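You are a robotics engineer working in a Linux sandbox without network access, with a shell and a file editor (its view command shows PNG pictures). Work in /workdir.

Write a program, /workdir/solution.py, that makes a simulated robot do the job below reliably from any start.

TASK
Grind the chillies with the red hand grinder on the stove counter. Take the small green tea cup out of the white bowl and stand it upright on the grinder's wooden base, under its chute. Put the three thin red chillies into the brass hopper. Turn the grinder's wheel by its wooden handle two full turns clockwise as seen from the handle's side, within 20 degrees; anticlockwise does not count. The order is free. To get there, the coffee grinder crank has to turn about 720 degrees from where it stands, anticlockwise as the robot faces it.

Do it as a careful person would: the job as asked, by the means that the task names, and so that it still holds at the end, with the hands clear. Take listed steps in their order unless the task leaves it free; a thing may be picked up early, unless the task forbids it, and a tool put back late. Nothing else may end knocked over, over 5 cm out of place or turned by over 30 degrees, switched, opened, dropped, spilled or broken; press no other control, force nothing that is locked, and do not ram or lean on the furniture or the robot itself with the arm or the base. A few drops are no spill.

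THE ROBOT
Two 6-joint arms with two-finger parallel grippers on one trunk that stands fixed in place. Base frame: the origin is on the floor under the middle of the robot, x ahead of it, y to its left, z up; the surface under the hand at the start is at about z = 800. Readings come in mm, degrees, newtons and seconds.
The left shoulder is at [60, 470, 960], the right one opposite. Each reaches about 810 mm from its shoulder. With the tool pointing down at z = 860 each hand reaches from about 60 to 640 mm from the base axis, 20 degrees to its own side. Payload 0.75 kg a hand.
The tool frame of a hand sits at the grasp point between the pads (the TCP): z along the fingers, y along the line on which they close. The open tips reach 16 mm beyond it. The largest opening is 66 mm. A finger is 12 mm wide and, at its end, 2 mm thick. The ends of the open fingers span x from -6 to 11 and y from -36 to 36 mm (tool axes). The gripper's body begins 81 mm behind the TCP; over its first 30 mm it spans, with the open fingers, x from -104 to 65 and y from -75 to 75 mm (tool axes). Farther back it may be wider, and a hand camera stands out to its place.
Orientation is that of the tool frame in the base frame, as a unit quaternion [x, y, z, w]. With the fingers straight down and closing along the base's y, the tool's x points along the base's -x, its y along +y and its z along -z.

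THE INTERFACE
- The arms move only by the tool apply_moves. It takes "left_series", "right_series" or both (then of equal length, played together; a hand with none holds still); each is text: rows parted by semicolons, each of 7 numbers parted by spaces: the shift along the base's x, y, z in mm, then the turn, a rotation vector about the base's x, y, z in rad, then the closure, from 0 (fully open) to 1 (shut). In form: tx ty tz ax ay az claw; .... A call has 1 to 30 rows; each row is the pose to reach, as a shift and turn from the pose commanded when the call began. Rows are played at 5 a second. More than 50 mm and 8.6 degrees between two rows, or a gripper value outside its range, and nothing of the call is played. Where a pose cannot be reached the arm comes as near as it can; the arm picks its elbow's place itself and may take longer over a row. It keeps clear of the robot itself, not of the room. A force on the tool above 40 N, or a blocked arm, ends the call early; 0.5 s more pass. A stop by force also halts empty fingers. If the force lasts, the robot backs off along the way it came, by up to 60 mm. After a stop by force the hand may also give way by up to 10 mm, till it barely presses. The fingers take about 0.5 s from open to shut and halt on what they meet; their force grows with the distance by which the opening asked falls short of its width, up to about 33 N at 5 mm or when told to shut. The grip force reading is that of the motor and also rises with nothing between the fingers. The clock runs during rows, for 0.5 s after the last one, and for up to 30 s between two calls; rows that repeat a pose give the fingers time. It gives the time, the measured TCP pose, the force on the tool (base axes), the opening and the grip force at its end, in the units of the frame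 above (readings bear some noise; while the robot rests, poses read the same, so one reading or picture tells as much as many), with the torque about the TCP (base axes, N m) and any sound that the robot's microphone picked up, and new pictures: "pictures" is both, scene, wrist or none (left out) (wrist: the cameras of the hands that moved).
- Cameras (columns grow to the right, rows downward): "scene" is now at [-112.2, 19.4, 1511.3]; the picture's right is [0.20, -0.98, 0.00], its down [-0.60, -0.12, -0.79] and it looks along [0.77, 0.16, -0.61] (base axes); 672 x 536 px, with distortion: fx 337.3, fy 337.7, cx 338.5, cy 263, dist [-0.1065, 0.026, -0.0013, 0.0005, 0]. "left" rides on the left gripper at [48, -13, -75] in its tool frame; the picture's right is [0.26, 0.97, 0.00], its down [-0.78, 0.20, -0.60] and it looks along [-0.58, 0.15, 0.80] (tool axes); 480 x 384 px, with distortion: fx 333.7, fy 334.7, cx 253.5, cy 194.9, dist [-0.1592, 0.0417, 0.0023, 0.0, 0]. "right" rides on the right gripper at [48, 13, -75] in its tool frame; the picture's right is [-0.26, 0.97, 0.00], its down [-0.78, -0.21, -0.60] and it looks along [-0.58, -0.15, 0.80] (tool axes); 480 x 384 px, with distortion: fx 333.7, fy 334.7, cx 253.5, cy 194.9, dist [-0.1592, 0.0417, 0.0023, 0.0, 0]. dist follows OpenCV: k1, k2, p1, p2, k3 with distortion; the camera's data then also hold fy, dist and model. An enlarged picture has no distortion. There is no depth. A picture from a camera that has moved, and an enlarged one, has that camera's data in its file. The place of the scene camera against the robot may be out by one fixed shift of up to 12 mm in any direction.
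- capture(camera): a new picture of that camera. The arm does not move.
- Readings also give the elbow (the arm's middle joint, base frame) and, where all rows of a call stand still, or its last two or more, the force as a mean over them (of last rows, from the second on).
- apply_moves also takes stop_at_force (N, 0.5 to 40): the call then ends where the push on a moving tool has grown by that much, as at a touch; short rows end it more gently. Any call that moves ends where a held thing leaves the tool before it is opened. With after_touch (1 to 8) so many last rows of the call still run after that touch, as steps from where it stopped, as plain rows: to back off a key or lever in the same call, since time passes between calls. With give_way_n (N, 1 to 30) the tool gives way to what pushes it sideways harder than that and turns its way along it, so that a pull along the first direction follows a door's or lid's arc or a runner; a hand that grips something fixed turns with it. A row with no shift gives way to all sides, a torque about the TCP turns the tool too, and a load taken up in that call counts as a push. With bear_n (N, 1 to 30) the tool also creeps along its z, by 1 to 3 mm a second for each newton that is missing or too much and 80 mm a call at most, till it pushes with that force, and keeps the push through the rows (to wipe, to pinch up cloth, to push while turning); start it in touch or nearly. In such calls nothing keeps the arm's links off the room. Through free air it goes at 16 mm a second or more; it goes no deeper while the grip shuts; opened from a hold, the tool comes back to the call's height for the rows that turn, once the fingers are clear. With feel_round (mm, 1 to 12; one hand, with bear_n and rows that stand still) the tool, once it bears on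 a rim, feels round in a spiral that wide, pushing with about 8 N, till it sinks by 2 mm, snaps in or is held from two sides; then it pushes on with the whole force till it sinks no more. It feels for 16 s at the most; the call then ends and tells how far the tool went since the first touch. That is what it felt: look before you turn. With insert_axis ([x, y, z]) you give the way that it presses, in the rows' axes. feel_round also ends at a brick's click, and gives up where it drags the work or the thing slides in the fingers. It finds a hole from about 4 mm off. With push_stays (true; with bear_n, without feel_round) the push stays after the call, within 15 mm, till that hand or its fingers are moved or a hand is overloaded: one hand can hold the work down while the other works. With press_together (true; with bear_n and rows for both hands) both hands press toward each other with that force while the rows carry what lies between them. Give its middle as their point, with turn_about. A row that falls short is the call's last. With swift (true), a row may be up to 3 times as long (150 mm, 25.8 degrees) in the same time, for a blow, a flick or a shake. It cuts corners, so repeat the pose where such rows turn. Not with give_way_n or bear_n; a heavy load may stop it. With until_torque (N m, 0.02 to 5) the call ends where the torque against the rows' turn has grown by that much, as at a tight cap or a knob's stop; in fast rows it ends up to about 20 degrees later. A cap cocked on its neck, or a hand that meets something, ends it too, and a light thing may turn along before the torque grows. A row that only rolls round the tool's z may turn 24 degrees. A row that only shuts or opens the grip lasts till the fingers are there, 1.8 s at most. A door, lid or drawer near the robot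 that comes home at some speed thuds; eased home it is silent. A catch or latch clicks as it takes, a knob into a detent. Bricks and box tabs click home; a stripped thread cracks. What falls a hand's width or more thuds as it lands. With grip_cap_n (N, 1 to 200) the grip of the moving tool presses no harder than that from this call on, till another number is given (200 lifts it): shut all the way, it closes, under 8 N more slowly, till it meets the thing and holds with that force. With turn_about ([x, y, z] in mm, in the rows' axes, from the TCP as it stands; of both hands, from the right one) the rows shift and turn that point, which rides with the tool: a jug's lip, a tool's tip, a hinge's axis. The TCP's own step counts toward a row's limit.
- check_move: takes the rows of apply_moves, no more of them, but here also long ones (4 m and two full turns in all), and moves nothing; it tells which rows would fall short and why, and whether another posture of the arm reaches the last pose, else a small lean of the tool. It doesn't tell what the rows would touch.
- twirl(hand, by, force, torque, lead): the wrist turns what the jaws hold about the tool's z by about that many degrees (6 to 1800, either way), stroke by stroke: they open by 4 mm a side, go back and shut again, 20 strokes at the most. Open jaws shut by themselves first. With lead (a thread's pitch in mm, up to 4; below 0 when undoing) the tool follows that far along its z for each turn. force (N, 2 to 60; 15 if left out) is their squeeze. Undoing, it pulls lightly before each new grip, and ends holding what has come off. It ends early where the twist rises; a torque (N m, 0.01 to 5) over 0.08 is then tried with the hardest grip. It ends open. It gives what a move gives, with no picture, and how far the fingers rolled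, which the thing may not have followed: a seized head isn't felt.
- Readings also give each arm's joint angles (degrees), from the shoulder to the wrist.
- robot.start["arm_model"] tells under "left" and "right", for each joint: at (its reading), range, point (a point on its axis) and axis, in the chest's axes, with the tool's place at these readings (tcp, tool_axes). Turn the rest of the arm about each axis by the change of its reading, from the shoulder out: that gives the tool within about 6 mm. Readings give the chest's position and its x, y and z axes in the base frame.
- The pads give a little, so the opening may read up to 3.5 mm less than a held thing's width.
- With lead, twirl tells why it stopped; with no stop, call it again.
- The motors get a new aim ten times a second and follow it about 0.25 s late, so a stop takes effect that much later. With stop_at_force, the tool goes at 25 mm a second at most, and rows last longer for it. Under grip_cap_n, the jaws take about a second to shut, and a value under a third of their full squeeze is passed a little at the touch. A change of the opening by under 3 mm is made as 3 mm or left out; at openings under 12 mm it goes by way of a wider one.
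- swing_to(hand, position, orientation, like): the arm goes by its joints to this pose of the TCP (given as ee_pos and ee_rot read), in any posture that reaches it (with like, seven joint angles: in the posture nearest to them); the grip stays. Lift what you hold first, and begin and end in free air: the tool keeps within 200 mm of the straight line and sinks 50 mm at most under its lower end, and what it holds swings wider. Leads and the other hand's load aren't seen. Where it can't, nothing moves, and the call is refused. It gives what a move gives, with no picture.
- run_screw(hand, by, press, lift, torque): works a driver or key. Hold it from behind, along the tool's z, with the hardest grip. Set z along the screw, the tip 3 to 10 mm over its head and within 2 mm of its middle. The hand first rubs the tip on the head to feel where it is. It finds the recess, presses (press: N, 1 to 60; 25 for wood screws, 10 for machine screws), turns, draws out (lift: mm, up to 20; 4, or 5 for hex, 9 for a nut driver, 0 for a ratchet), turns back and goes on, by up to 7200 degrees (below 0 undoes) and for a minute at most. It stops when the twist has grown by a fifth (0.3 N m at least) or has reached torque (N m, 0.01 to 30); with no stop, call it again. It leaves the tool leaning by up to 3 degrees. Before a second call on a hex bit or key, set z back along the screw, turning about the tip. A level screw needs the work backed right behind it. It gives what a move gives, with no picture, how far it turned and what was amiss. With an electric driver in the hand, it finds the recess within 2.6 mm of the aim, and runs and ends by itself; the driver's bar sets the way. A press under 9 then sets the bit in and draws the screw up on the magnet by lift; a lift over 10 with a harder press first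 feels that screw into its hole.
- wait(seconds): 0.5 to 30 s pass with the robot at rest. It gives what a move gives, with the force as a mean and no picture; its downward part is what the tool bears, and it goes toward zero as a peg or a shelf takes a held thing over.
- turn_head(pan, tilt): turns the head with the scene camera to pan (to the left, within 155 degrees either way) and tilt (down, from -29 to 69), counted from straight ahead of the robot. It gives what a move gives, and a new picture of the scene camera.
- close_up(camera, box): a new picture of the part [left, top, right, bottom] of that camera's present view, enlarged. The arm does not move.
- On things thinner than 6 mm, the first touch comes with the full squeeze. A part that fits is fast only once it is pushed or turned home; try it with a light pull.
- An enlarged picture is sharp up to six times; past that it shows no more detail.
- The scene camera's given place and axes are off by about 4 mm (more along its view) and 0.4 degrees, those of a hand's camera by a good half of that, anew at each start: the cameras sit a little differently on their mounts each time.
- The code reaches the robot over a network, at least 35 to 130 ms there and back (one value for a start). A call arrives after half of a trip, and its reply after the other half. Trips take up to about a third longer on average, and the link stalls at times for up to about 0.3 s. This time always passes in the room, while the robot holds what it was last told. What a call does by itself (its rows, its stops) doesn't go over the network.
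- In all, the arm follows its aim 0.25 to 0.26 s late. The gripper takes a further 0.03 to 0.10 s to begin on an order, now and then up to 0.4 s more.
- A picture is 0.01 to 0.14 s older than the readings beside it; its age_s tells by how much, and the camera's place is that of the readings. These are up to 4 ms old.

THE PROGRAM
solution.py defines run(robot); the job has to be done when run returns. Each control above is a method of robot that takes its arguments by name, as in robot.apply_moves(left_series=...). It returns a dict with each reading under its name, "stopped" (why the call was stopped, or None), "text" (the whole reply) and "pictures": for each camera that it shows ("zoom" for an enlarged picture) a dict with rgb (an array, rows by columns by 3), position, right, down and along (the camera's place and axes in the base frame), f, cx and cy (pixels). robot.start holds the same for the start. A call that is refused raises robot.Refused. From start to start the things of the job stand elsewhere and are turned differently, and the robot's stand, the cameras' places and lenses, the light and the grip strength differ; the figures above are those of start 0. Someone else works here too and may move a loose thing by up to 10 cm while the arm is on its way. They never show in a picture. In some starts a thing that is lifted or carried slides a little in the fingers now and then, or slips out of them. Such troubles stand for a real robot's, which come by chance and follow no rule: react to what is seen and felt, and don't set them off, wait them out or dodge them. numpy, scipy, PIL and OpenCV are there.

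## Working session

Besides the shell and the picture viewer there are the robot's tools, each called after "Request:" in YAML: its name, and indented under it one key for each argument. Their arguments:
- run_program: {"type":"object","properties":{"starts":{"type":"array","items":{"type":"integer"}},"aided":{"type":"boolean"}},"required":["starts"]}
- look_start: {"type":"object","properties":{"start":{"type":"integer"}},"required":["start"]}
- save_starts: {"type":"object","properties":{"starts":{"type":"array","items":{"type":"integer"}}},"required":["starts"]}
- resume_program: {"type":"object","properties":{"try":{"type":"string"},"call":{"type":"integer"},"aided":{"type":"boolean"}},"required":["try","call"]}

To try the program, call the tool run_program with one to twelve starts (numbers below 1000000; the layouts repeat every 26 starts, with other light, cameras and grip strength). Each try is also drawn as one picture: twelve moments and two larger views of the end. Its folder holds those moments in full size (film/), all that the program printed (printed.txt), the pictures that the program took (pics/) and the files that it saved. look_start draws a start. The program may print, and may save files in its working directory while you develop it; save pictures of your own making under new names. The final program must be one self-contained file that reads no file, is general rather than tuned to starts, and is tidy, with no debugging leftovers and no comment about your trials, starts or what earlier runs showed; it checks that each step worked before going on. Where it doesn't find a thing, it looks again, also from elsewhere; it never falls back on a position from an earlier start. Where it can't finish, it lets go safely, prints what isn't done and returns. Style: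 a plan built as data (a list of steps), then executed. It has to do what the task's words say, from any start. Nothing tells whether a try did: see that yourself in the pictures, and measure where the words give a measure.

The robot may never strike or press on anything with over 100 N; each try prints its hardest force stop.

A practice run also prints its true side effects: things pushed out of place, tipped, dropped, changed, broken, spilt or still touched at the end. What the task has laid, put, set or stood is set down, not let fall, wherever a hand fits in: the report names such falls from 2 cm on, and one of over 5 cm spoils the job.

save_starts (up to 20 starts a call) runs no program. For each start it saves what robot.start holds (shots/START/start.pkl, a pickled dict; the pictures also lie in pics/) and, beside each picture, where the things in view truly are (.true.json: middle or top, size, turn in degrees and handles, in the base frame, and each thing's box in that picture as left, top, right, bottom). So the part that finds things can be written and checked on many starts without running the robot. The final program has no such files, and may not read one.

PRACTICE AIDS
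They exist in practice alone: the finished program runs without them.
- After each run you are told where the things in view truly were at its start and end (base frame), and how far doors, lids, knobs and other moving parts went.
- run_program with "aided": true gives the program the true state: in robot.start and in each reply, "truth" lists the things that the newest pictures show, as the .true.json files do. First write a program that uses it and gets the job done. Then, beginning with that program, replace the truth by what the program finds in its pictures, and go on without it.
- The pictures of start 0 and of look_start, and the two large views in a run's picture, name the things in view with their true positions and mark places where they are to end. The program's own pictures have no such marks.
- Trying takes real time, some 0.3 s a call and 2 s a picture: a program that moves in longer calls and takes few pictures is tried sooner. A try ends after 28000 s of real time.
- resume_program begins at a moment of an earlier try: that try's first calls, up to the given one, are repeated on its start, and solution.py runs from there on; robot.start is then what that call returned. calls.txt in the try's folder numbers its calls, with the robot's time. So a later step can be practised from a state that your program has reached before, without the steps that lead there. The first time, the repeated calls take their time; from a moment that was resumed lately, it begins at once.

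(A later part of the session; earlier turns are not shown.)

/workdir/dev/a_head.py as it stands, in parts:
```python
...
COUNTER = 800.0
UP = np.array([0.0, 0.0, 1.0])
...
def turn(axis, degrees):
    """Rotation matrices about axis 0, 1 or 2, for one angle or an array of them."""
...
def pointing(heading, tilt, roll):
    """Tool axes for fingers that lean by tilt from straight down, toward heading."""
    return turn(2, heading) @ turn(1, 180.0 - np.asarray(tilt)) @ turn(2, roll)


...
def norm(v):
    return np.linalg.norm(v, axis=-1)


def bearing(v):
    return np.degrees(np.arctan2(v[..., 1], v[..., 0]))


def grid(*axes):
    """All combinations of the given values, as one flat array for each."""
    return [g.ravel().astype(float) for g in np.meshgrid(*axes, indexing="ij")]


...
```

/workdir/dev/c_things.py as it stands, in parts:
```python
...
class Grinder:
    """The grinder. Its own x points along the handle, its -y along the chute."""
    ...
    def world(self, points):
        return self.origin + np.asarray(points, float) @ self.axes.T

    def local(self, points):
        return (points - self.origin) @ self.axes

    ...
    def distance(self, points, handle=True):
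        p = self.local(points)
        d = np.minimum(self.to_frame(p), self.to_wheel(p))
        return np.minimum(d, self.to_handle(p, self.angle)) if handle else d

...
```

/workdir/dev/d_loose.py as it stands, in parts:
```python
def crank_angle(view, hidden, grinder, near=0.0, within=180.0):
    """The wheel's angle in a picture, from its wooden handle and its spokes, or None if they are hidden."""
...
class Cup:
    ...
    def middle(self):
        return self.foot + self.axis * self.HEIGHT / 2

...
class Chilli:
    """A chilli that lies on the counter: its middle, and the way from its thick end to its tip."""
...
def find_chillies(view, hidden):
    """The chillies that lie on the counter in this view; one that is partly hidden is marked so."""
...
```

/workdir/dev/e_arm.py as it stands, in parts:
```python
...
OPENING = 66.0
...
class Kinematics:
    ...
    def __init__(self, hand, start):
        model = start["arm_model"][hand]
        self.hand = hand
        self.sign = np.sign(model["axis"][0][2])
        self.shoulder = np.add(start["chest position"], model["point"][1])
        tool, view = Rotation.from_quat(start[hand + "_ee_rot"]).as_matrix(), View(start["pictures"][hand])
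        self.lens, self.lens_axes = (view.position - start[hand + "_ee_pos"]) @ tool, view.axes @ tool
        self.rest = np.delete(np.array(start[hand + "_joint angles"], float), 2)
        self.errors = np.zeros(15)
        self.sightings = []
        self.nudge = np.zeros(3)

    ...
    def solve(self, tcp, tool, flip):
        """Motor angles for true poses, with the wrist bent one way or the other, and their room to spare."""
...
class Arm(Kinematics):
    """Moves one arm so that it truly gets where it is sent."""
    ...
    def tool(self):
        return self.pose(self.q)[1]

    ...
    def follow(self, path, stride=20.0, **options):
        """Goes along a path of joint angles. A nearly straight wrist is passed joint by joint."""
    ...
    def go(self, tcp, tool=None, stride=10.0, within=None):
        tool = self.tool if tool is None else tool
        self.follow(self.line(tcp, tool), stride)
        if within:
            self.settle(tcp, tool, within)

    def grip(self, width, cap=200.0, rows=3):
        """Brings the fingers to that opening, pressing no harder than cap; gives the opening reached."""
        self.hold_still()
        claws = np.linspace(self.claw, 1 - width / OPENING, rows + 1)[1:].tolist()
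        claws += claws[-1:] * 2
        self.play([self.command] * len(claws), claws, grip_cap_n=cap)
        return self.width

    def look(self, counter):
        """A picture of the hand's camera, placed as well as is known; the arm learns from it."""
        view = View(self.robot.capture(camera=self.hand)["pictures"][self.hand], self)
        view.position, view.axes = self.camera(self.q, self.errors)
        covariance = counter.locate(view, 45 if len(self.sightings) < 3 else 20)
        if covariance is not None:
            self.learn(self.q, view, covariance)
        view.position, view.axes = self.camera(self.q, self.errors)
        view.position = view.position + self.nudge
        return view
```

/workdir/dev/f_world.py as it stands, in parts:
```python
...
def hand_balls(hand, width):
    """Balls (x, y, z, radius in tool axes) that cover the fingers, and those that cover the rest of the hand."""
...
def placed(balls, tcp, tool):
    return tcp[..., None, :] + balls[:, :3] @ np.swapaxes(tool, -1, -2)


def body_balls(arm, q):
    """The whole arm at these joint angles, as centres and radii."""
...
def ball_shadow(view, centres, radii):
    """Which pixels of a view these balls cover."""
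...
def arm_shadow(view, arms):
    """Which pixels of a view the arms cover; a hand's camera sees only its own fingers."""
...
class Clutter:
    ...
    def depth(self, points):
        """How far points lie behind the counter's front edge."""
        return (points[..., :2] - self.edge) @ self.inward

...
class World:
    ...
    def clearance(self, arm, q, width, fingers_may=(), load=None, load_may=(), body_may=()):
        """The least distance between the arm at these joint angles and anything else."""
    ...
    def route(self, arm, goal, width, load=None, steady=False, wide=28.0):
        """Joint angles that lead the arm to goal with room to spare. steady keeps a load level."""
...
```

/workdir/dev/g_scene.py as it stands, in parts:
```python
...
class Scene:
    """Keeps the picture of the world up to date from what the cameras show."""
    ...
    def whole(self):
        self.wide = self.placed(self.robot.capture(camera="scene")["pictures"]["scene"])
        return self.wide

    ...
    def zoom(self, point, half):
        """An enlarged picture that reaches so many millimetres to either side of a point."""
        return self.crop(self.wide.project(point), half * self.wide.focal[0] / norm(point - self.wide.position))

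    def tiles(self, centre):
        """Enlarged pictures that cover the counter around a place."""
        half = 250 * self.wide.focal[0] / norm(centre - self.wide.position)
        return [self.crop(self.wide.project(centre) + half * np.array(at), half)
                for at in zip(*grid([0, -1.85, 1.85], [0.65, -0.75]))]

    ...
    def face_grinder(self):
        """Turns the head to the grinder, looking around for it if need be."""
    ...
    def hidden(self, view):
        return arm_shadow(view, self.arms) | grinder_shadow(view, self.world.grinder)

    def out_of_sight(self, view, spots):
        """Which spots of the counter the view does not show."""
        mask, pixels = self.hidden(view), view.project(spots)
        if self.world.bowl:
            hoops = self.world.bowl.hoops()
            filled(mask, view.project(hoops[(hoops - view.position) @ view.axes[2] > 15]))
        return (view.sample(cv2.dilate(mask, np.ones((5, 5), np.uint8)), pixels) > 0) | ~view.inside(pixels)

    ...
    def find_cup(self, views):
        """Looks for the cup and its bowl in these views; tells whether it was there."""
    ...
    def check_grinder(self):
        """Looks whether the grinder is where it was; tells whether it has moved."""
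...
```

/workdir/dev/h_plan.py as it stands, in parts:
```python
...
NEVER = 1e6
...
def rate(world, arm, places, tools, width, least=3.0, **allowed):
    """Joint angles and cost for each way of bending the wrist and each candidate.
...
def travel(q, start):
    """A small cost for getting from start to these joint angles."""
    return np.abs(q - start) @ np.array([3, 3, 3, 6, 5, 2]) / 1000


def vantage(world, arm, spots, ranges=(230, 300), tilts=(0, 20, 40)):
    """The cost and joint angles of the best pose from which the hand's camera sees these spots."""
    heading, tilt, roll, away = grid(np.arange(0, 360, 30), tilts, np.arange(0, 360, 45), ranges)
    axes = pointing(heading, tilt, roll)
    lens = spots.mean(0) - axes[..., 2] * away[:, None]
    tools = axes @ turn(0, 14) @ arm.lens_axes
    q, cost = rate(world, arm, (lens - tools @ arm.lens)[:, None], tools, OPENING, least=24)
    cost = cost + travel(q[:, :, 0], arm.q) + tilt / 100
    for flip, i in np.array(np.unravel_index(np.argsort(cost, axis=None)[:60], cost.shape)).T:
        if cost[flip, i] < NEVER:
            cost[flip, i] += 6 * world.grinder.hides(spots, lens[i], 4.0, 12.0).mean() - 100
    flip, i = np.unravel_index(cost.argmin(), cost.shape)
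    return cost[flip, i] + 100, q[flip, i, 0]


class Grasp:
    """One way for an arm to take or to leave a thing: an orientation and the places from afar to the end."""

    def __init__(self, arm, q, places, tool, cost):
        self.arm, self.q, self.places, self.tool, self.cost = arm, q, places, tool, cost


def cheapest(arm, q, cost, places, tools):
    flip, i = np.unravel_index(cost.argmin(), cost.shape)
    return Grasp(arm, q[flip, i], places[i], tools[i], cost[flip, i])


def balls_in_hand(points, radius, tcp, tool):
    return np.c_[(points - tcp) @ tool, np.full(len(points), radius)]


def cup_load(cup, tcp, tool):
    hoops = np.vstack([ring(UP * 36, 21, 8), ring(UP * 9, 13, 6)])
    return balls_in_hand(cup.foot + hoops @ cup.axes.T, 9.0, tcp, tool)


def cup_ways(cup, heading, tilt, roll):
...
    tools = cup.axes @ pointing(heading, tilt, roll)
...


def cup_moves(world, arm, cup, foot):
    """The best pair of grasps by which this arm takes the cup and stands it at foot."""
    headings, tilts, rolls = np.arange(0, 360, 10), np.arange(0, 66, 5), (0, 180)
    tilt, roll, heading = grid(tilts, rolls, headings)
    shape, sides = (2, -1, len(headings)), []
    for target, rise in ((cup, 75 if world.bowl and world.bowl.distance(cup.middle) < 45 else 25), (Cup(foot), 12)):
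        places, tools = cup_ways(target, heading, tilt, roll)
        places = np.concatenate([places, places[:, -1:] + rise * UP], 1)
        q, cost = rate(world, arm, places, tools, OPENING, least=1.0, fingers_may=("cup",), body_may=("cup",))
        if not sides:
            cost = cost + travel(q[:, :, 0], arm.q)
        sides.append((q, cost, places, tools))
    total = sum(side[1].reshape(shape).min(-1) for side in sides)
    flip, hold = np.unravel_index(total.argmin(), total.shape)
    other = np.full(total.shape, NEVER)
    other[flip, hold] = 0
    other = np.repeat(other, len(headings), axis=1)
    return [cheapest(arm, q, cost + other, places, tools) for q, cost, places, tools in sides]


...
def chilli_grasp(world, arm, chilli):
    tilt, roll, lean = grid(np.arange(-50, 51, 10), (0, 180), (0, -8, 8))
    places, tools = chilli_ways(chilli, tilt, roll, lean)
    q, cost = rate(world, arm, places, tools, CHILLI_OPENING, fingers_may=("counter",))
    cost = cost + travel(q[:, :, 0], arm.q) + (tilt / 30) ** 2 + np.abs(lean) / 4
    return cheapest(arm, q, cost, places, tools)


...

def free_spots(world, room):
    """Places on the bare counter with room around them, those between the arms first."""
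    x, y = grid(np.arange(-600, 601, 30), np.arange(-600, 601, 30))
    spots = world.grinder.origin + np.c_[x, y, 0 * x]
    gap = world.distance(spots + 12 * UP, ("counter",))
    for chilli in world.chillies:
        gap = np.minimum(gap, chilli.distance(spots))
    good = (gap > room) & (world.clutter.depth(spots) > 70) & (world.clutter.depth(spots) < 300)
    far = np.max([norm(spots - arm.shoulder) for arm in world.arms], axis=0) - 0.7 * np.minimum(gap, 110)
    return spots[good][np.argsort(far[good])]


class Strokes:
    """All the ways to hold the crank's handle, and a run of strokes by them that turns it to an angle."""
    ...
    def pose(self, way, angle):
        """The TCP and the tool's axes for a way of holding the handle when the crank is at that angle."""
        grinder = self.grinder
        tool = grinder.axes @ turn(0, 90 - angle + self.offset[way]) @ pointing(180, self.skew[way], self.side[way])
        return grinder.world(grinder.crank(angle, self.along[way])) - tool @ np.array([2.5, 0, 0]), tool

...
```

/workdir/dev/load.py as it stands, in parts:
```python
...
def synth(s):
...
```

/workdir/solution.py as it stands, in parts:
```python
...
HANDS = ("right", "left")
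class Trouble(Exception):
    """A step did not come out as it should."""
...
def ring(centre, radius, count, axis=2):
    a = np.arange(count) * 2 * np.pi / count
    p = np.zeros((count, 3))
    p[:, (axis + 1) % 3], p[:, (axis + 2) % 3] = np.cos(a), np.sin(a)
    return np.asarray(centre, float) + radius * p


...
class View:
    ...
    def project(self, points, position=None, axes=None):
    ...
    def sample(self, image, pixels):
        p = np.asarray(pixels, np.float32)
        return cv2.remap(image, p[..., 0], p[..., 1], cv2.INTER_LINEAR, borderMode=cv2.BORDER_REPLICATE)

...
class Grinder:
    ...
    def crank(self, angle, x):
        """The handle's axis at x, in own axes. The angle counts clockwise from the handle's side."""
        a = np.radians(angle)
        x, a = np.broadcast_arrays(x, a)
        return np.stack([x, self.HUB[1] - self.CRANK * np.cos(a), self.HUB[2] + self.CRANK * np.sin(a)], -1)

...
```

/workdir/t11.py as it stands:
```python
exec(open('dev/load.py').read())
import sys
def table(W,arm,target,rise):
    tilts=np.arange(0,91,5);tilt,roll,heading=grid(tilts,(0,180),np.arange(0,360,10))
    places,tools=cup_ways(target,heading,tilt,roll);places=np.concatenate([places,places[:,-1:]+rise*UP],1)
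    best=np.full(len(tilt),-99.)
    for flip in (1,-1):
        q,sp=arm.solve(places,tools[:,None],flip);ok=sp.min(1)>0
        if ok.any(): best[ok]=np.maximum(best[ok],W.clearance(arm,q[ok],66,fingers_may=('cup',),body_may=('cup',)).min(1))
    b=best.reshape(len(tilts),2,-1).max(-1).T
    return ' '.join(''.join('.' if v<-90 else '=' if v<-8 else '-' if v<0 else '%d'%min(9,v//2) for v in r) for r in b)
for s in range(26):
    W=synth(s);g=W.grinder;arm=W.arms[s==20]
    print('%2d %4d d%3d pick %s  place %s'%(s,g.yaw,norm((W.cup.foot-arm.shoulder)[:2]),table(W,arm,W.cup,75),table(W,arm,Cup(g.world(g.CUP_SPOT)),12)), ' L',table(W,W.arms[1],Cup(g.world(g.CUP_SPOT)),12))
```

```bash
cd /workdir; python3 - <<'E'
def between(f,a,b,new):
    s=open(f).read(); i=s.index(a); j=s.index(b,i); open(f,'w').write(s[:i]+new+s[j:])
between('dev/h_plan.py','def cup_ways','def cup_moves','''def cup_ways(cup, heading, tilt, roll):
    """Orientations and places that bring the tips of the open fingers to both sides of a cup's rim."""
    tools = cup.axes @ pointing(heading, tilt, roll)
    end = cup.foot + 40 * cup.axis - tools @ np.array([2.5, 0, 7.0])
    return end[:, None] - np.array([75.0, 45, 22, 0])[:, None] * tools[:, None, :, 2], tools


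''')
E
python3 t11.py | cut -c1-110 | awk 'NR%2==0'
```

```text
 1   36 d691 pick .......6310--====== .......530--=======  place ....=-147999999951- ....----146982=====  L ==
 3  -47 d691 pick .......6310--====== .......530--=======  place .====-147999999951- .===----136982=====  L ==
 5  -30 d641 pick ....9986310--====== ....997530--=======  place =====-147999999951- ====----146982=====  L ..
 7 -149 d641 pick ....9986310--====== ....997530--=======  place ==========--013531= ==========-012=====  L ..
 9  180 d732 pick ..........0--====== .........0--=======  place ...================ ...================  L ..
11  -98 d641 pick ....9986310--====== ....997530--=======  place ...===-25799999951- ...===--136982=====  L ..
13  -93 d708 pick ........310--====== ........30--=======  place ..====047999999951- ..===---136982=====  L ==
15  -29 d691 pick .......6310--====== .......530--=======  place =====-147999999951- ====----146982=====  L ==
17  -68 d665 pick ......86310--====== .....97530--=======  place =====-147999999951- ====----136982=====  L ..
19   33 d691 pick .......6310--====== .......530--=======  place ........7999999951- .......-146982=====  L ==
21  -90 d733 pick ..........0--====== ..........--=======  place ......===246999951- ......==136782=====  L ==
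23  -12 d622 pick ...99986310--====== ...9997530--=======  place ..===-147999999951- ..==----146982=====  L ==
25  -47 d753 pick ...........--====== ...........-=======  place =====-147999999951- ====----146982=====  L ..
```

```bash
cd /workdir; cat > t12.py <<'E'
exec(open('dev/load.py').read())
for s in range(26):
    W=synth(s);g=W.grinder;W.cup=Cup(g.world(g.CUP_SPOT))
    for c in W.chillies:
        G=[chilli_grasp(W,arm,c) for arm in W.arms]
        if min(x.cost for x in G)>4:
            print(s,'yaw',g.yaw,'at',c.middle[:2],round(bearing(c.way)),'local',g.local(c.middle)[:2],round(bearing(c.way@g.axes)),'d',[round(norm((c.middle-a.shoulder)[:2])) for a in W.arms],'rel cup',(c.middle-W.bowl.centre)[:2],'cost',[round(min(x.cost,99)) for x in G])
    if len(W.chillies)!=3: print(s,len(W.chillies))
E
python3 t12.py
```

```text
4 yaw -90.0 at [ 581. -315.] 109 local [345.  61.] -161 d [544, 942] rel cup [-104. -179.] cost [99, 99]
10 yaw -90.0 at [483. -69.] -159 local [ 99. -37.] -69 d [583, 685] rel cup [-202.   67.] cost [99, 99]
16 yaw -74.0 at [465.  26.] 178 local [-94.6  94.7] -108 d [640, 601] rel cup [-170.  312.] cost [99, 99]
17 yaw -68.0 at [ 400. -171.] -40 local [127.2 -64.3] 28 d [453, 726] rel cup [-235.  -35.] cost [8, 99]
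19 yaw 33.0 at [528. 339.] 150 local [172.9 104.7] 117 d [935, 486] rel cup [-107.  425.] cost [99, 5]
20 yaw 0.0 at [227. 882.] 86 local [107.  12.] 86 d [1362, 445] rel cup [ -59. -153.] cost [99, 99]
21 yaw -90.0 at [ 561. -338.] -83 local [418.  41.] 7 d [518, 951] rel cup [-124. -252.] cost [5, 99]
23 yaw -12.0 at [501. 188.] -31 local [122.3 107.8] -19 d [792, 523] rel cup [-84. 324.] cost [99, 99]
```

```bash
cd /workdir; python3 - <<'E'
def between(f,a,b,new):
    s=open(f).read(); i=s.index(a); j=s.index(b,i); open(f,'w').write(s[:i]+new+s[j:])
between('dev/h_plan.py','def cup_ways','def free_spots','''def cup_ways(cup, heading, tilt, roll, height):
    """Orientations and places that bring the tips of the open fingers to both sides of a cup's rim."""
    tools = cup.axes @ pointing(heading, tilt, roll)
    end = cup.foot + np.outer(height, cup.axis) - tools @ np.array([2.5, 0, 7.0])
    return end[:, None] - np.array([75.0, 45, 22, 0])[:, None] * tools[:, None, :, 2], tools


def cup_moves(world, arm, cup, foot):
    """The best pair of grasps by which this arm takes the cup and stands it at foot."""
    headings = np.arange(0, 360, 10)
    tilt, roll, height, heading = grid([0, 10, 20, *range(28, 66, 3)], (0, 180), (39, 43), headings)
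    sides = []
    for target in (cup, Cup(foot)):
        places, tools = cup_ways(target, heading, tilt, roll, height)
        places = np.concatenate([places, places[:, -1:] + cup_rise(world, target) * UP], 1)
        q, cost = rate(world, arm, places, tools, OPENING, -3.0, fingers_may=("cup",), body_may=("cup",))
        sides.append((q, cost + travel(q[:, :, 0], arm.q) + (height - 39) / 8, places, tools))
    total = sum(side[1].reshape(2, -1, len(headings)).min(-1) for side in sides)
    others = np.repeat(NEVER * (total > total.min()), len(headings), axis=1)
    return [cheapest(arm, q, cost + others, places, tools) for q, cost, places, tools in sides]


def cup_rise(world, cup):
    """How far the cup has to be lifted to come free of what it stands on."""
    return 72.0 if world.bowl and world.bowl.distance(cup.middle) < 45 else 14.0


TIPS = np.array([2.5, 0.0, 11.0])


def chilli_ways(chilli, tilt, roll, hold, lean, skew, width):
    """Orientations and places that bring the finger tips down on both sides of a chilli."""
    tools = turn(2, bearing(chilli.way) + skew) @ turn(0, lean) @ pointing(0, tilt, roll)
    tips = hand_balls("left", width - 6)[0]
    end = chilli.middle + np.outer(hold, chilli.way) - tools @ TIPS
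    end[:, 2] = COUNTER + 0.5 - (placed(tips, np.zeros(3), tools)[..., 2] - tips[:, 3]).min(-1)
    return np.stack([end - tools @ np.array([-12.0, 0, 60]), end - 25 * tools[..., 2], end], 1), tools


def chilli_load(tilt, roll, hold):
    """Balls along a chilli that was taken so, in tool axes."""
    return np.c_[TIPS + np.outer(np.linspace(-26, 26, 5) - hold, pointing(0, tilt, roll)[0]), np.full(5, 4.0)]


def chilli_grasp(world, arm, chilli, hopper=None):
    """The best way to take a chilli; with a hopper, one that also lets it be laid in low."""
    tilts, rolls, holds, leans = np.arange(-60, 61, 10), (0, 180), (-17, -7, 3), (0, -10, 10, -20, 20)
    later = [hopper.drop(chilli_load(*way)).cost if hopper else 0 for way in zip(*grid(tilts, rolls, holds))]
    tilt, roll, hold, lean = grid(tilts, rolls, holds, leans)
    awkward = np.repeat(later, len(leans)) + (tilt / 45) ** 2 + (lean / 8) ** 2 + np.abs(hold + 7) / 15
    options = []
    for skew, width, extra in ((0, 32.0, 0), (0, 22.0, 2), (25, 32.0, 3), (-25, 32.0, 3), (45, 42.0, 7), (-45, 42.0, 7)):
        if options and options[0].cost < extra + 3:
            break
        places, tools = chilli_ways(chilli, tilt, roll, hold, lean, skew, width)
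        q, cost = rate(world, arm, places, tools, width, fingers_may=("counter",))
        grasp = cheapest(arm, q, cost + travel(q[:, :, 0], arm.q) + awkward + extra, places, tools)
        way = (v[grasp.number] for v in (tilt, roll, hold, lean))
        grasp.way = (*way, skew, width)
        options = sorted(options + [grasp], key=lambda g: g.cost)
    return options[0]


class Hopper:
    """The poses in which an arm's finger tips fit into the hopper."""

    REST = 208.0

    def __init__(self, world, arm):
        self.arm, self.grinder = arm, world.grinder
        heading, tilt, roll, beyond, height = grid(np.arange(0, 360, 20), np.arange(0, 71, 10), np.arange(0, 360, 30),
                                                   (0, 10, 20), np.arange(216, 270, 8))
        tools = pointing(heading, tilt, roll)
        end = self.grinder.world(Grinder.COLUMN) + np.outer(height, UP) + beyond[:, None] * turn(2, heading)[..., 0]
        places = (end - tools @ TIPS)[:, None] + np.array([45.0, 18, 0])[:, None] * (UP - tools[..., 2])[:, None]
        q, cost = rate(world, arm, places, tools, 20.0, 4.0)
        good = (cost < NEVER).any(0) | (np.arange(len(tools)) == 0)
        self.q, self.cost, self.places, self.tools = q[:, good], cost[:, good], places[good], tools[good]

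    def drop(self, load):
        """The best way to lay in a chilli that is held like this."""
        points = self.grinder.local(placed(load, self.places[:, -1], self.tools)) - Grinder.COLUMN
        fall = points[..., 2].mean(1) - self.REST
        fits = (Grinder.SHAPE(points).min(1) > 2) & (norm(points[..., :2]).max(1) < 48) & (fall < 42)
        cost = self.cost + (np.maximum(fall - 10, 0) / 7) ** 2 + NEVER * ~fits + travel(self.q[:, :, 0], self.arm.q)
        grasp = cheapest(self.arm, self.q, cost, self.places, self.tools)
        grasp.fall = fall[grasp.number]
        return grasp


''')
between('dev/h_plan.py','class Grasp','def balls_in_hand','''class Grasp:
    """The cheapest of some ways to take or to leave a thing: an orientation, and places from afar to the end."""

    def __init__(self, arm, q, cost, places, tools):
        flip, self.number = np.unravel_index(cost.argmin(), cost.shape)
        self.arm, self.q, self.cost = arm, q[flip, self.number], cost[flip, self.number]
        self.places, self.tool = places[self.number], tools[self.number]


''')
s=open('dev/h_plan.py').read().replace('cheapest(arm','Grasp(arm').replace('cheapest(self','Grasp(self');open('dev/h_plan.py','w').write(s)
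E
cat > t10.py <<'E'
exec(open('dev/load.py').read())
import sys
for s in map(int,sys.argv[1:]):
    W=synth(s);g=W.grinder;t=time.time();o='%2d yaw %4d'%(s,g.yaw)
    for arm in W.arms:
        a,b=cup_moves(W,arm,W.cup,g.world(g.CUP_SPOT))
        o+=' %s:'%arm.hand[0]+('%.0f+%.0f t%.0f'%(a.cost,b.cost,np.degrees(np.arccos(-a.tool[2,2]))) if a.cost+b.cost<NEVER else '-')
    W.cup=Cup(g.world(g.CUP_SPOT));t1=time.time();H=[Hopper(W,a) for a in W.arms];o+=' | %d %d '%(len(H[0].tools),len(H[1].tools));t2=time.time()
    for c in W.chillies:
        G=[chilli_grasp(W,arm,c,h) for arm,h in zip(W.arms,H)];i=int(G[1].cost<G[0].cost);x=G[i]
        if x.cost<NEVER: o+=' [%s %.0f %s f%.0f]'%('RL'[i],x.cost,','.join('%d'%v for v in x.way),H[i].drop(chilli_load(*x.way[:3])).fall)
        else: o+=' [relay %s]'%[round(min(99,chilli_grasp(W,arm,c).cost)) for arm in W.arms]
    print(o,'t %.0f %.0f %.0f'%(t1-t,t2-t1,time.time()-t2),flush=True)
E
(OMP_NUM_THREADS=1 python3 t10.py $(seq 0 12) > o1.txt 2>&1 &  OMP_NUM_THREADS=1 python3 t10.py $(seq 13 25) > o2.txt 2>&1; wait); cat o1.txt o2.txt
```

```text
 0 yaw   -2 r:10+2 t49 l:- | 1 1310  [L 7 30,180,-17,10,0,32 f11] [L 4 20,180,-17,0,0,32 f13] [L 11 40,180,-17,0,-25,32 f17] t 1 4 2
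 1 yaw   36 r:3+4 t37 l:- | 5 5331  [L 18 -50,180,3,-10,45,42 f13] [L 5 20,180,-7,10,0,32 f13] [R 22 10,180,-17,0,0,32 f33] t 1 7 2
 2 yaw  -90 r:11+7 t52 l:- | 1 199  [relay [1, 99]] [L 9 30,180,-17,0,0,32 f16] [L 23 -50,180,3,-10,0,32 f31] t 1 2 2
 3 yaw  -47 r:3+4 t37 l:- | 20 2138  [R 18 20,180,-17,0,0,32 f32] [L 6 -10,180,-7,0,0,32 f15] [L 17 -40,180,-7,-10,45,42 f12] t 1 5 2
 4 yaw  -90 r:6+4 t43 l:- | 2 23  [relay [10, 99]] [L 17 30,180,-17,0,0,32 f31] [R 28 30,180,-17,0,0,32 f39] t 1 2 2
 5 yaw  -30 r:3+3 t37 l:- | 159 646  [R 11 0,180,-17,0,0,32 f21] [L 8 0,180,-17,0,0,32 f15] [R 9 30,180,-17,0,0,32 f16] t 2 6 2
 6 yaw   -9 r:6+2 t40 l:- | 148 380  [R 9 10,180,-17,0,0,32 f19] [L 11 -20,0,-17,0,0,32 f21] [R 9 20,180,-17,0,0,32 f17] t 1 5 2
 7 yaw -149 r:- l:- | 1365 7  [R 5 0,180,-17,0,0,32 f18] [R 12 -40,0,3,10,0,32 f13] [R 7 0,0,3,0,0,32 f15] t 2 5 2
 8 yaw  -90 r:3+4 t37 l:- | 19 162  [R 18 30,180,-17,0,0,32 f31] [L 10 20,180,-17,0,0,32 f17] [L 15 30,180,-17,-10,-25,32 f16] t 1 3 2
 9 yaw  180 r:- l:- | 631 1  [R 7 10,180,-17,0,0,32 f13] [relay [99, 1]] [R 8 -10,180,-17,0,0,32 f18] t 1 4 1
10 yaw  -90 r:6+4 t43 l:- | 1 23  [relay [0, 99]] [L 18 10,180,-17,0,0,32 f33] [relay [9, 25]] t 1 2 2
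11 yaw  -98 r:4+5 t40 l:- | 16 25  [R 18 30,180,-17,0,0,32 f31] [L 24 0,180,-17,0,25,32 f35] [R 18 30,180,-17,0,0,32 f31] t 1 3 2
12 yaw -105 r:4+5 t37 l:- | 24 4  [R 22 -10,180,-17,0,0,32 f37] [L 42 10,180,-17,20,45,42 f41] [R 18 20,180,-17,0,0,32 f32] t 1 3 1
13 yaw  -93 r:6+3 t40 l:- | 36 147  [R 17 30,180,-17,0,0,32 f31] [L 12 -10,180,-17,0,0,32 f24] [R 17 30,180,-17,0,0,32 f31] t 1 4 2
14 yaw  -42 r:6+2 t40 l:- | 188 123  [R 10 0,180,-17,0,0,32 f21] [L 10 20,180,-17,0,0,32 f17] [R 9 20,180,-17,0,0,32 f17] t 1 4 2
15 yaw  -29 r:3+3 t37 l:- | 24 1968  [L 28 50,0,3,20,45,42 f10] [L 4 20,180,-17,0,0,32 f13] [L 12 0,180,-17,-20,0,32 f18] t 1 6 2
16 yaw  -74 r:3+4 t37 l:- | 1401 21  [R 4 20,180,-17,0,0,32 f13] [R 14 -40,180,3,0,0,22 f15] [R 6 -20,180,-7,0,0,32 f16] t 2 5 1
17 yaw  -68 r:3+4 t37 l:- | 369 165  [R 8 40,0,-17,0,0,32 f16] [L 16 -20,180,-7,0,0,32 f30] [R 14 -30,0,3,-10,0,32 f21] t 2 5 2
18 yaw  -23 r:5+2 t40 l:- | 30 809  [R 18 10,180,-17,0,0,32 f33] [L 8 -10,180,-17,0,0,32 f18] [L 9 40,180,-17,-10,0,32 f16] t 1 5 2
19 yaw   33 r:4+3 t40 l:- | 1 5751  [relay [1, 99]] [L 5 -30,180,3,0,0,32 f15] [L 8 30,180,-17,10,25,32 f13] t 1 6 3
20 yaw    0 r:- l:3+4 t37 | 1 9379  [L 3 0,180,-7,0,0,32 f16] [L 4 0,0,-7,0,0,32 f16] [L 14 50,0,-7,10,45,42 f11] t 2 8 3
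21 yaw  -90 r:11+6 t49 l:- | 1 141  [relay [3, 99]] [L 10 10,180,-17,0,0,32 f19] [L 26 -40,0,3,-10,45,42 f29] t 1 2 2
22 yaw -118 r:11+11 t49 l:- | 122 225  [R 10 10,180,-17,0,0,32 f19] [L 9 10,180,-17,0,0,32 f19] [R 9 30,180,-17,0,0,32 f16] t 1 4 2
23 yaw  -12 r:3+3 t37 l:- | 10 7510  [R 19 20,180,-17,0,0,32 f32] [L 11 0,180,-7,-10,0,32 f16] [L 8 20,0,-17,10,25,32 f10] t 2 8 3
24 yaw -154 r:- l:- | 961 2  [R 6 10,180,-7,0,0,32 f12] [R 13 -40,0,3,10,-25,32 f13] [R 6 40,180,-17,0,0,32 f16] t 1 4 2
25 yaw  -47 r:15+2 t55 l:- | 30 69  [R 17 30,180,-17,0,0,32 f31] [L 11 30,180,-17,0,0,32 f16] [R 20 40,180,-17,0,0,32 f31] t 1 4 2
```

```bash
cd /workdir; python3 - <<'E'
def sub(f,a,b):
    s=open(f).read(); assert s.count(a)==1,(f,a,s.count(a)); open(f,'w').write(s.replace(a,b))
sub('dev/h_plan.py','''        places = np.concatenate([places, places[:, -1:] + cup_rise(world, target) * UP], 1)
''','''        above = places[:, -1] + cup_rise(world, target) * UP
        before = above + 12 * UP + 60 * np.cross(UP, tools[..., 1]) * np.cos(np.radians(roll))[:, None]
        places = np.concatenate([places, above[:, None], before[:, None]], 1)
''')
sub('dev/h_plan.py','''    cost = cost + travel(q[:, :, 0], arm.q) + tilt / 100
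''','''    cost = cost + travel(q[:, :, 0], arm.q) + tilt / 100
    for earlier in arm.looked[-4:]:
        cost = cost + 2 * np.exp(-(norm(q[:, :, 0] - earlier) / 70) ** 2)
''')
sub('dev/e_arm.py','''        self.sightings = []
''','''        self.looked, self.sightings = [], []
''')
sub('dev/e_arm.py','''        view.position = view.position + self.nudge
        return view
''','''        view.position = view.position + self.nudge
        self.looked.append(self.q)
        return view
''')
E
cat > dev/i_job.py <<'E'

# ---------------------------------------------------------------- the job

class Job:
    """The steps of the job, and the checks that tell whether they have worked."""

    CHILLIES, TURN = 3, 720.0
    ASIDE = [(-5, 30, 50, 0, 100, 0), (0, -75, 150, 0, 75, 0)]

    def __init__(self, robot):
        self.arms = [Arm(robot, hand) for hand in HANDS]
        self.scene = Scene(robot, self.arms)
        self.held = self.goal = None
        self.fed, self.hoppers = 0, {}

    @property
    def world(self):
        return self.scene.world

    # -- moving about

    def move(self, arm, q, load=None, steady=False):
        arm.follow(self.world.route(arm, q, arm.width, load, steady), 18.0 if steady else 24.0)

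    def park(self, arm):
        if np.abs(arm.q - arm.rest).max() > 4:
            self.move(arm, arm.rest)

    def use(self, arm):
        """Parks the other arm; an arm that is new to the job first learns its errors over the bare counter."""
        for other in self.arms:
            if other is not arm:
                self.park(other)
        spots = free_spots(self.world, 55)
        while len(arm.sightings) < 3 and len(arm.looked) < 7:
            spot = spots[np.abs(norm(spots - arm.shoulder) - 520).argsort()[3 * len(arm.looked) % len(spots)]]
            self.look_at(ring(spot, 40, 6), [arm], tilts=[(0, 20, 40), (25, 35)][len(arm.looked) % 2])
        if not arm.sightings:
            raise Trouble(f"the {arm.hand} hand's camera does not find the counter")

    def look_at(self, spots, arms=None, **limits):
        """A picture of these spots from one of the hands' cameras."""
        options = [(*vantage(self.world, arm, spots, **limits), arm) for arm in arms or self.arms]
        cost, q, arm = min(options, key=lambda option: option[0])
        if cost > NEVER / 2:
            raise Trouble("no hand can look there")
        if arms is None:
            self.use(arm)
        self.move(arm, q)
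        return arm.look(self.scene.counter)

    def reach(self, arm, q, width):
        self.use(arm)
        if abs(arm.width - width) > 3:
            arm.grip(width)
        self.move(arm, q)

    def withdraw(self, arm, distance):
        arm.go(arm.tcp - distance * arm.tool[:, 2])

    def recover(self):
        """After a mishap, lets go of what is not being carried and draws the hand back."""
        for arm in self.arms:
            if self.held and self.held.arm is arm:
                if self.held.low < arm.grip(0, self.held.force) < self.held.high:
                    continue
                self.held = None
            if self.world and np.abs(arm.q - arm.rest).max() > 4:
                arm.grip(min(OPENING, arm.width + 22))
                if self.world.clearance(arm, arm.q, arm.width) < 10:
                    self.withdraw(arm, 40)

    # -- looking

    def survey(self):
        """Finds the grinder, moves an arm that hides the counter around it aside, and maps the counter."""
        grinder = self.scene.face_grinder()
        view = self.scene.wide
        pixels = view.project(np.vstack([ring(grinder.origin + z * UP, r, 24)
                                         for z, r in ((0, 130), (0, 250), (0, 330), (160, 90), (270, 60))])[None])
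        for arm in self.arms:
            poses = [arm.rest, *np.array(self.ASIDE, float)]
            hides = [view.sample(ball_shadow(view, *body_balls(arm, q)), pixels).mean() for q in poses]
            if min(hides) < hides[0] - 0.15:
                arm.rest = poses[np.argmin(hides)]
                arm.follow([arm.rest])
        self.scene.whole()
        self.scene.survey(grinder)

    def surveyed(self):
        return self.world is not None and self.world.clutter is not None

    def search(self, found, find):
        """Looks over the counter with the scene camera, then into its hidden parts with the hands' cameras."""
        world, scene = self.world, self.scene
        for arm in self.arms:
            self.park(arm)
        scene.check_grinder()
        find(scene.tiles(world.grinder.origin))
        x, y = grid(*[np.arange(-480, 481, 16)] * 2)
        spots = world.grinder.origin + np.c_[x, y, 0 * x]
        spots = spots[(world.distance(spots + 8 * UP, ("counter", "cup")) > 3) & (world.clutter.depth(spots) > 20)
                      & (world.clutter.depth(spots) < 400)]
        spots = spots[scene.out_of_sight(scene.wide, spots[None])[0]]
        for _ in range(6):
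            if found() or not len(spots):
                break
            near = norm(spots[:, None] - spots) < 70
            group = near[(near.sum(1) - 0.2 * world.clutter.depth(spots)).argmax()]
            try:
                view = self.look_at(spots[group][::1 + group.sum() // 16])
                find([view])
                group |= ~scene.out_of_sight(view, spots[None])[0] & (norm(spots - view.position) < 420)
            except Trouble:
                self.recover()
            spots = spots[~group]
        if not found():
            raise Trouble("it is nowhere to be seen")

    # -- the cup

    def stand_cup(self):
        if self.held is None:
            self.take_cup()
        self.leave_cup()

    def plan_cup(self):
        """The grasps that take the cup to the grinder, or to a spot from where it can be taken on."""
        world = self.world
        goal = world.grinder.world(Grinder.CUP_SPOT)

        def best(cup, foot):
            return min((cup_moves(world, arm, cup, foot) for arm in self.arms), key=lambda p: p[0].cost + p[1].cost)

        options = [(best(world.cup, goal), goal, 0)]
        if sum(grasp.cost for grasp in options[0][0]) > 26:
            options += [(best(world.cup, spot), spot, 4 + sum(grasp.cost for grasp in best(Cup(spot), goal)))
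                        for spot in spread_out(free_spots(world, 65), 6)]
        (take, leave), foot, later = min(options, key=lambda o: o[0][0].cost + o[0][1].cost + o[2])
        if take.cost + leave.cost + later > NEVER:
            raise Trouble("no hand can take the cup there")
        return take, leave, foot

    def take_cup(self):
        world, scene = self.world, self.scene
        if world.cup is None:
            self.search(lambda: world.cup, scene.find_cup)
        take, leave, foot = self.plan_cup()
        arm, planned = take.arm, world.cup
        self.reach(arm, take.q[0], OPENING)
        for place in take.places[2:4]:
            view = arm.look(scene.counter)
            if not scene.find_cup([view]):
                world.cup = None
                raise Trouble("the cup is no longer there")
            shift = world.cup.foot - planned.foot
            if norm(shift) > 20:
                raise Trouble("the cup has been moved")
            arm.go(place + shift, take.tool, 6.0, within=1.0)
        if not 50 < arm.grip(0, 18) < 63:
            raise Trouble("the fingers did not close on the cup")
        self.held = Hold(arm, cup_load(world.cup, arm.tcp, arm.tool), 50, 63, 18)
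        self.held.leave, self.held.foot = leave, foot
        rise, world.cup = cup_rise(world, planned), None
        arm.go(arm.tcp + rise * UP, take.tool, 8.0)
        self.held.check()

    def leave_cup(self):
        world, held = self.world, self.held
        arm, leave = held.arm, held.leave
        self.move(arm, leave.q[5], held.load, steady=True)
        held.check()
        arm.look(self.scene.counter)
        arm.go(leave.places[4], leave.tool, 8.0, within=2.0)
        arm.go(leave.places[3] - 2 * UP, leave.tool, 2.5)
        self.held, world.cup = None, Cup(held.foot)
        arm.grip(OPENING)
        arm.go(leave.places[0], leave.tool, 6.0)
        if not self.scene.find_cup([arm.look(self.scene.counter)]):
            world.cup = None

    def cup_stands(self):
        cup, grinder = self.world.cup, self.world.grinder
        return cup is not None and cup.upright and norm(cup.foot - grinder.world(Grinder.CUP_SPOT)) < 14

    # -- the chillies

    def hopper(self, arm):
        if arm.hand not in self.hoppers or self.hoppers[arm.hand].grinder is not self.world.grinder:
            self.hoppers[arm.hand] = Hopper(self.world, arm)
        return self.hoppers[arm.hand]

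    def feed_chilli(self):
        if self.held is None:
            self.take_chilli()
        if self.held.spot is None:
            self.drop_chilli()
        else:
            self.lay_chilli()

    def plan_chilli(self, chilli):
        """The grasp that takes this chilli, and the spot to lay it on if it is to be passed to the other hand."""
        world = self.world

        def best(target, onward):
            grasps = (chilli_grasp(world, arm, target, self.hopper(arm) if onward else None) for arm in self.arms)
            return min(grasps, key=lambda grasp: grasp.cost)

        options = [(best(chilli, True), None, 0)]
        if options[0][0].cost > 22:
            take = best(chilli, False)
            for spot in spread_out(free_spots(world, 60), 3):
                for heading in range(0, 360, 45):
                    laid = Chilli(spot + 4.5 * UP, turn(2, heading)[:, 0])
                    leave = chilli_leave(world, take, laid)
                    if leave.cost < 6:
                        options.append((take, (laid, leave), 8 + leave.cost + best(laid, True).cost))
        take, spot, later = min(options, key=lambda option: option[0].cost + option[2])
        if take.cost + later > NEVER:
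            raise Trouble("no hand can take the chilli to the hopper")
        return take, spot

    def take_chilli(self):
        world, scene = self.world, self.scene
        if not world.chillies:
            self.search(lambda: world.chillies, scene.find_chillies)
        planned = min(world.chillies, key=lambda c: (not c.whole, -world.grinder.distance(c.middle)))
        if not planned.whole:
            scene.find_chillies([self.look_at(ring(planned.middle, 35, 8))])
            raise Trouble("the chilli was partly hidden")
        take, spot = self.plan_chilli(planned)
        arm, (tilt, roll, hold, *_, width) = take.arm, take.way
        self.reach(arm, take.q[0], OPENING if world.clearance(arm, take.q[0], OPENING) > 12 else width)
        view = arm.look(scene.counter)
        seen = [c for c in find_chillies(view, scene.hidden(view)) if norm(c.middle - planned.middle) < 18]
        if not seen or abs(seen[0].way @ planned.way) < 0.96:
            world.chillies.remove(planned)
            scene.find_chillies([view])
            raise Trouble("the chilli has been moved")
        across = np.cross(UP, planned.way)
        shift = seen[0].middle - planned.middle
        shift = shift if seen[0].whole else across * (shift @ across)
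        arm.grip(width)
        arm.go(take.places[1] + shift, take.tool, 8.0, within=1.5)
        arm.go(take.places[2] + shift, take.tool, 4.0, within=1.2)
        world.chillies.remove(planned)
        self.held = Hold(arm, chilli_load(tilt, roll, hold), 2.5, 14, 5)
        self.held.spot = spot
        arm.grip(0, 5)
        self.held.check()
        arm.go(arm.tcp - 40 * take.tool[:, 2] + 8 * UP, take.tool, 8.0)
        self.held.check()

    def lay_chilli(self):
        held = self.held
        arm, (laid, leave) = held.arm, held.spot
        self.move(arm, leave.q[0], held.load)
        held.check()
        arm.look(self.scene.counter)
        arm.go(leave.places[-1] + UP, leave.tool, 6.0, within=1.5)
        self.held = None
        arm.grip(28)
        self.world.chillies.append(laid)
        arm.go(leave.places[0], leave.tool)

    def drop_chilli(self):
        held = self.held
        arm = held.arm
        drop = self.hopper(arm).drop(held.load)
        if drop.cost > NEVER:
            raise Trouble("the hopper is out of reach")
        self.move(arm, drop.q[0], held.load)
        if self.scene.check_grinder():
            raise Trouble("the grinder has been moved")
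        arm.look(self.scene.counter)
        arm.go(drop.places[1], drop.tool, 8.0, within=2.0)
        arm.go(drop.places[2], drop.tool, 5.0, within=1.5)
        held.check()
        self.held = None
        arm.grip(20)
        self.fed += 1
        arm.go(drop.places[0], drop.tool, 8.0)
        arm.look(self.scene.counter)

    def chillies_in(self):
        return self.fed >= self.CHILLIES

    # -- the wheel

    def read_wheel(self, within):
        """Measures the wheel's angle, near the one that it should have."""
        grinder, scene = self.world.grinder, self.scene
        view = scene.zoom(grinder.world(Grinder.HUB), 170)
        for _ in range(3):
            angle = crank_angle(view, arm_shadow(view, self.arms), grinder, grinder.angle, within)
            if angle is not None:
                grinder.angle = angle
                return
            view = self.look_at(grinder.world(grinder.crank(np.arange(0, 360, 45), 96.0)), tilts=(0, 20, 40, 60))
        raise Trouble("the wheel's handle is not to be seen")

    def turn_wheel(self):
        if self.goal is None:
            self.read_wheel(180)
            self.goal = self.world.grinder.angle + self.TURN
        else:
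            self.read_wheel(90)
        strokes = Strokes(self.world)
        _, plan = strokes.plan(self.world.grinder.angle, self.goal)
        if plan is None:
            raise Trouble("the hands cannot follow the handle all the way round")
        for number, flip, way, first, last in plan:
            self.stroke(self.arms[number], 1 - 2 * flip, lambda angle: strokes.pose(way, angle), first, last)
        for arm in self.arms:
            self.park(arm)
        self.read_wheel(90)

    def stroke(self, arm, flip, pose, first, last):
        """Takes the handle at one angle, leads it to another and lets go."""
        grinder = self.world.grinder
        tcp, tool = pose(first)
        self.reach(arm, arm.solve(tcp - Strokes.BACK * tool[:, 2], tool, flip)[0], Strokes.OPENING)
        if self.scene.check_grinder():
            raise Trouble("the grinder has been moved")
        arm.go(tcp, tool, 8.0, within=1.5)
        if not 17 < arm.grip(0, 12) < 28:
            raise Trouble("the fingers did not close on the handle")
        for part in np.array_split(np.linspace(first, last, 2 + int(abs(last - first) / 4))[1:],
                                   1 + int(abs(last - first) / 70)):
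            arm.follow(arm.solve(*pose(part), flip)[0], 10.0)
            if not 17 < arm.width < 28:
                raise Trouble("the handle slipped out of the fingers")
            grinder.angle = part[-1]
        arm.grip(Strokes.OPENING)
        self.withdraw(arm, Strokes.BACK)

    def wheel_turned(self):
        return self.goal is not None and abs(self.world.grinder.angle - self.goal) < 9


class Hold:
    """A thing between an arm's fingers: balls that cover it, the openings that show it is there, and the squeeze."""

    def __init__(self, arm, load, low, high, force):
        self.arm, self.load, self.low, self.high, self.force = arm, load, low, high, force

    def check(self):
        if not self.low < self.arm.width < self.high:
            raise Trouble("the fingers hold nothing")


PLAN = [
    ("survey the counter", Job.survey, Job.surveyed, 3),
    ("stand the cup under the chute", Job.stand_cup, Job.cup_stands, 8),
    ("put the chillies into the hopper", Job.feed_chilli, Job.chillies_in, 18),
    ("turn the wheel twice", Job.turn_wheel, Job.wheel_turned, 6),
]


def run(robot):
    job = Job(robot)
    for name, act, done, tries in PLAN:
        for _ in range(tries):
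            if done(job):
                break
            try:
                act(job)
            except Trouble as trouble:
                print(f"While trying to {name}: {trouble}.")
                job.recover()
        if not done(job):
            print(f"Not done: {name}.")
E
cat >> dev/h_plan.py <<'E'


def spread_out(spots, count):
    """The first few of these spots that lie apart."""
    chosen = []
    for spot in spots:
        if len(chosen) < count and all(norm(spot - other) > 65 for other in chosen):
            chosen.append(spot)
    return chosen


def chilli_leave(world, take, laid):
    """The way to lay a chilli that was taken by this grasp on the counter again."""
    tilt, roll, hold = (np.array([v]) for v in take.way[:3])
    places, tools = chilli_ways(laid, tilt, roll, hold, 0 * tilt, 0, 20.0)
    return Grasp(take.arm, *rate(world, take.arm, places, tools, 28.0, fingers_may=("counter",)), places, tools)
E
cat > dev/zdebug.py <<'E'


# DEBUG
import time as _time, pickle as _pickle, traceback as _tb
np.set_printoptions(precision=1, suppress=True, linewidth=200)
_log = open("log.txt", "w")
_state = {"n": 0, "t": 0, "truth": {}}
def L(*a):
    print("%3d %5.0f" % (_state["n"], _state["t"]), *a, file=_log, flush=True)
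class _Robot:
    def __init__(s, r):
        s.r = r; s.start = r.start; s.Refused = r.Refused
    def __getattr__(s, name):
        def call(**k):
            r = getattr(s.r, name)(**k); _state["n"] += 1; _state["t"] = r.get("t", _state["t"])
            if r.get("stopped"): L("STOP", name, r["text"][:300].replace("\n", " | "))
            if "sound" in r.get("text", ""): L("SOUND", [l for l in r["text"].split("\n") if "sound" in l])
            for h in HANDS:
                if h + "_series" in k and norm(np.array(r[h + "_force"])) > 28: L("FORCE", h, r[h + "_force"])
            if name == "capture" and k["camera"] != "scene": _state["pic"] = _state["n"]
            return r
        return call
def _wrap(cls, name, show):
    f = getattr(cls, name)
    def g(self, *a, **k):
        t = _time.time(); r = f(self, *a, **k)
        L(name, show(self, r, *a), "(%.0fs)" % (_time.time() - t) if _time.time() - t > 4 else ""); return r
    setattr(cls, name, g)
_views = []
def _look(s, v, *a):
    _views.append((_state["n"], s.hand, s.q, s.width, s.errors, s.nudge, v.position, v.axes))
    return "%s sightings %d err %s nudge %s" % (s.hand, len(s.sightings), s.errors[:9], s.nudge)
_wrap(Arm, "look", _look)
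_wrap(Arm, "grip", lambda s, r, *a: (s.hand, a, r))
_wrap(Arm, "settle", lambda s, r, tcp, *a: "at %s off %s f %s" % (tcp, s.tcp - tcp, s.force))
_wrap(World, "route", lambda s, r, *a: len(r))
_wrap(Scene, "find_cup", lambda s, r, *a: "%s %s" % (r, s.world.cup and s.world.cup.foot))
_wrap(Scene, "find_chillies", lambda s, r, *a: ["%s %d %s" % (c.middle[:2], bearing(c.way), c.whole) for c in s.world.chillies])
_wrap(Scene, "survey", lambda s, r, *a: "%s %.1f lift %.1f jars %s bowl %s" % (s.world.grinder.origin, s.world.grinder.yaw, s.lift, s.world.jars, s.world.bowl and s.world.bowl.centre))
_wrap(Scene, "check_grinder", lambda s, r, *a: "%s %s %.1f" % (r, s.world.grinder.origin, s.world.grinder.yaw))
_wrap(Job, "plan_cup", lambda s, r, *a: "%s %.1f %.1f tool z %s x %s to %s" % (r[0].arm.hand, r[0].cost, r[1].cost, 100 * r[0].tool[:, 2], 100 * r[0].tool[:, 0], r[2]))
_wrap(Job, "plan_chilli", lambda s, r, c: "%s %s %.1f %s %s" % (c.middle, r[0].arm.hand, r[0].cost, [int(v) for v in r[0].way], r[1] and r[1][0].middle))
_wrap(Job, "read_wheel", lambda s, r, *a: "%.1f" % s.world.grinder.angle)
_wrap(Job, "stroke", lambda s, r, arm, flip, pose, a, b: "%s %d %.0f-%.0f" % (arm.hand, flip, a, b))
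_wrap(Strokes, "plan", lambda s, r, *a: "%.0f %s" % (r[0], r[1] and " ".join("%s%d:%d/%d" % ("RL"[k[0]], k[4], s.skew[k[2]], s.offset[k[2]]) for k in r[1])))
_init = Trouble.__init__
def _trouble(s, m):
    L("TROUBLE", m, "<", " < ".join(f.name for f in _tb.extract_stack()[::-1][1:7] if f.name != "g")); _init(s, m)
Trouble.__init__ = _trouble
_run, _jinit = run, Job.__init__
def _ji(s, r):
    _jinit(s, r); _state["job"] = s
Job.__init__ = _ji
def run(robot):
    try:
        _run(_Robot(robot))
    finally:
        j = _state["job"]; w = j.world; L("END")
        _pickle.dump(dict(views=_views, start=robot.start, lift=j.scene.lift, grinder=w and (*w.grinder.origin[:2], w.grinder.yaw), counter=w and (j.scene.counter.corner, j.scene.counter.rgb, j.scene.counter.known)), open("data.pkl", "wb"))
E
cat > mk.sh <<'E'
cd /workdir; cat dev/[a-z]_*.py > solution.py; [ "$1" = final ] || cat dev/zdebug.py >> solution.py; [ -z "$2" ] || cat dev/$2 >> solution.py; python3 -m py_compile solution.py
E
sh mk.sh
```

```text
(no output)
```

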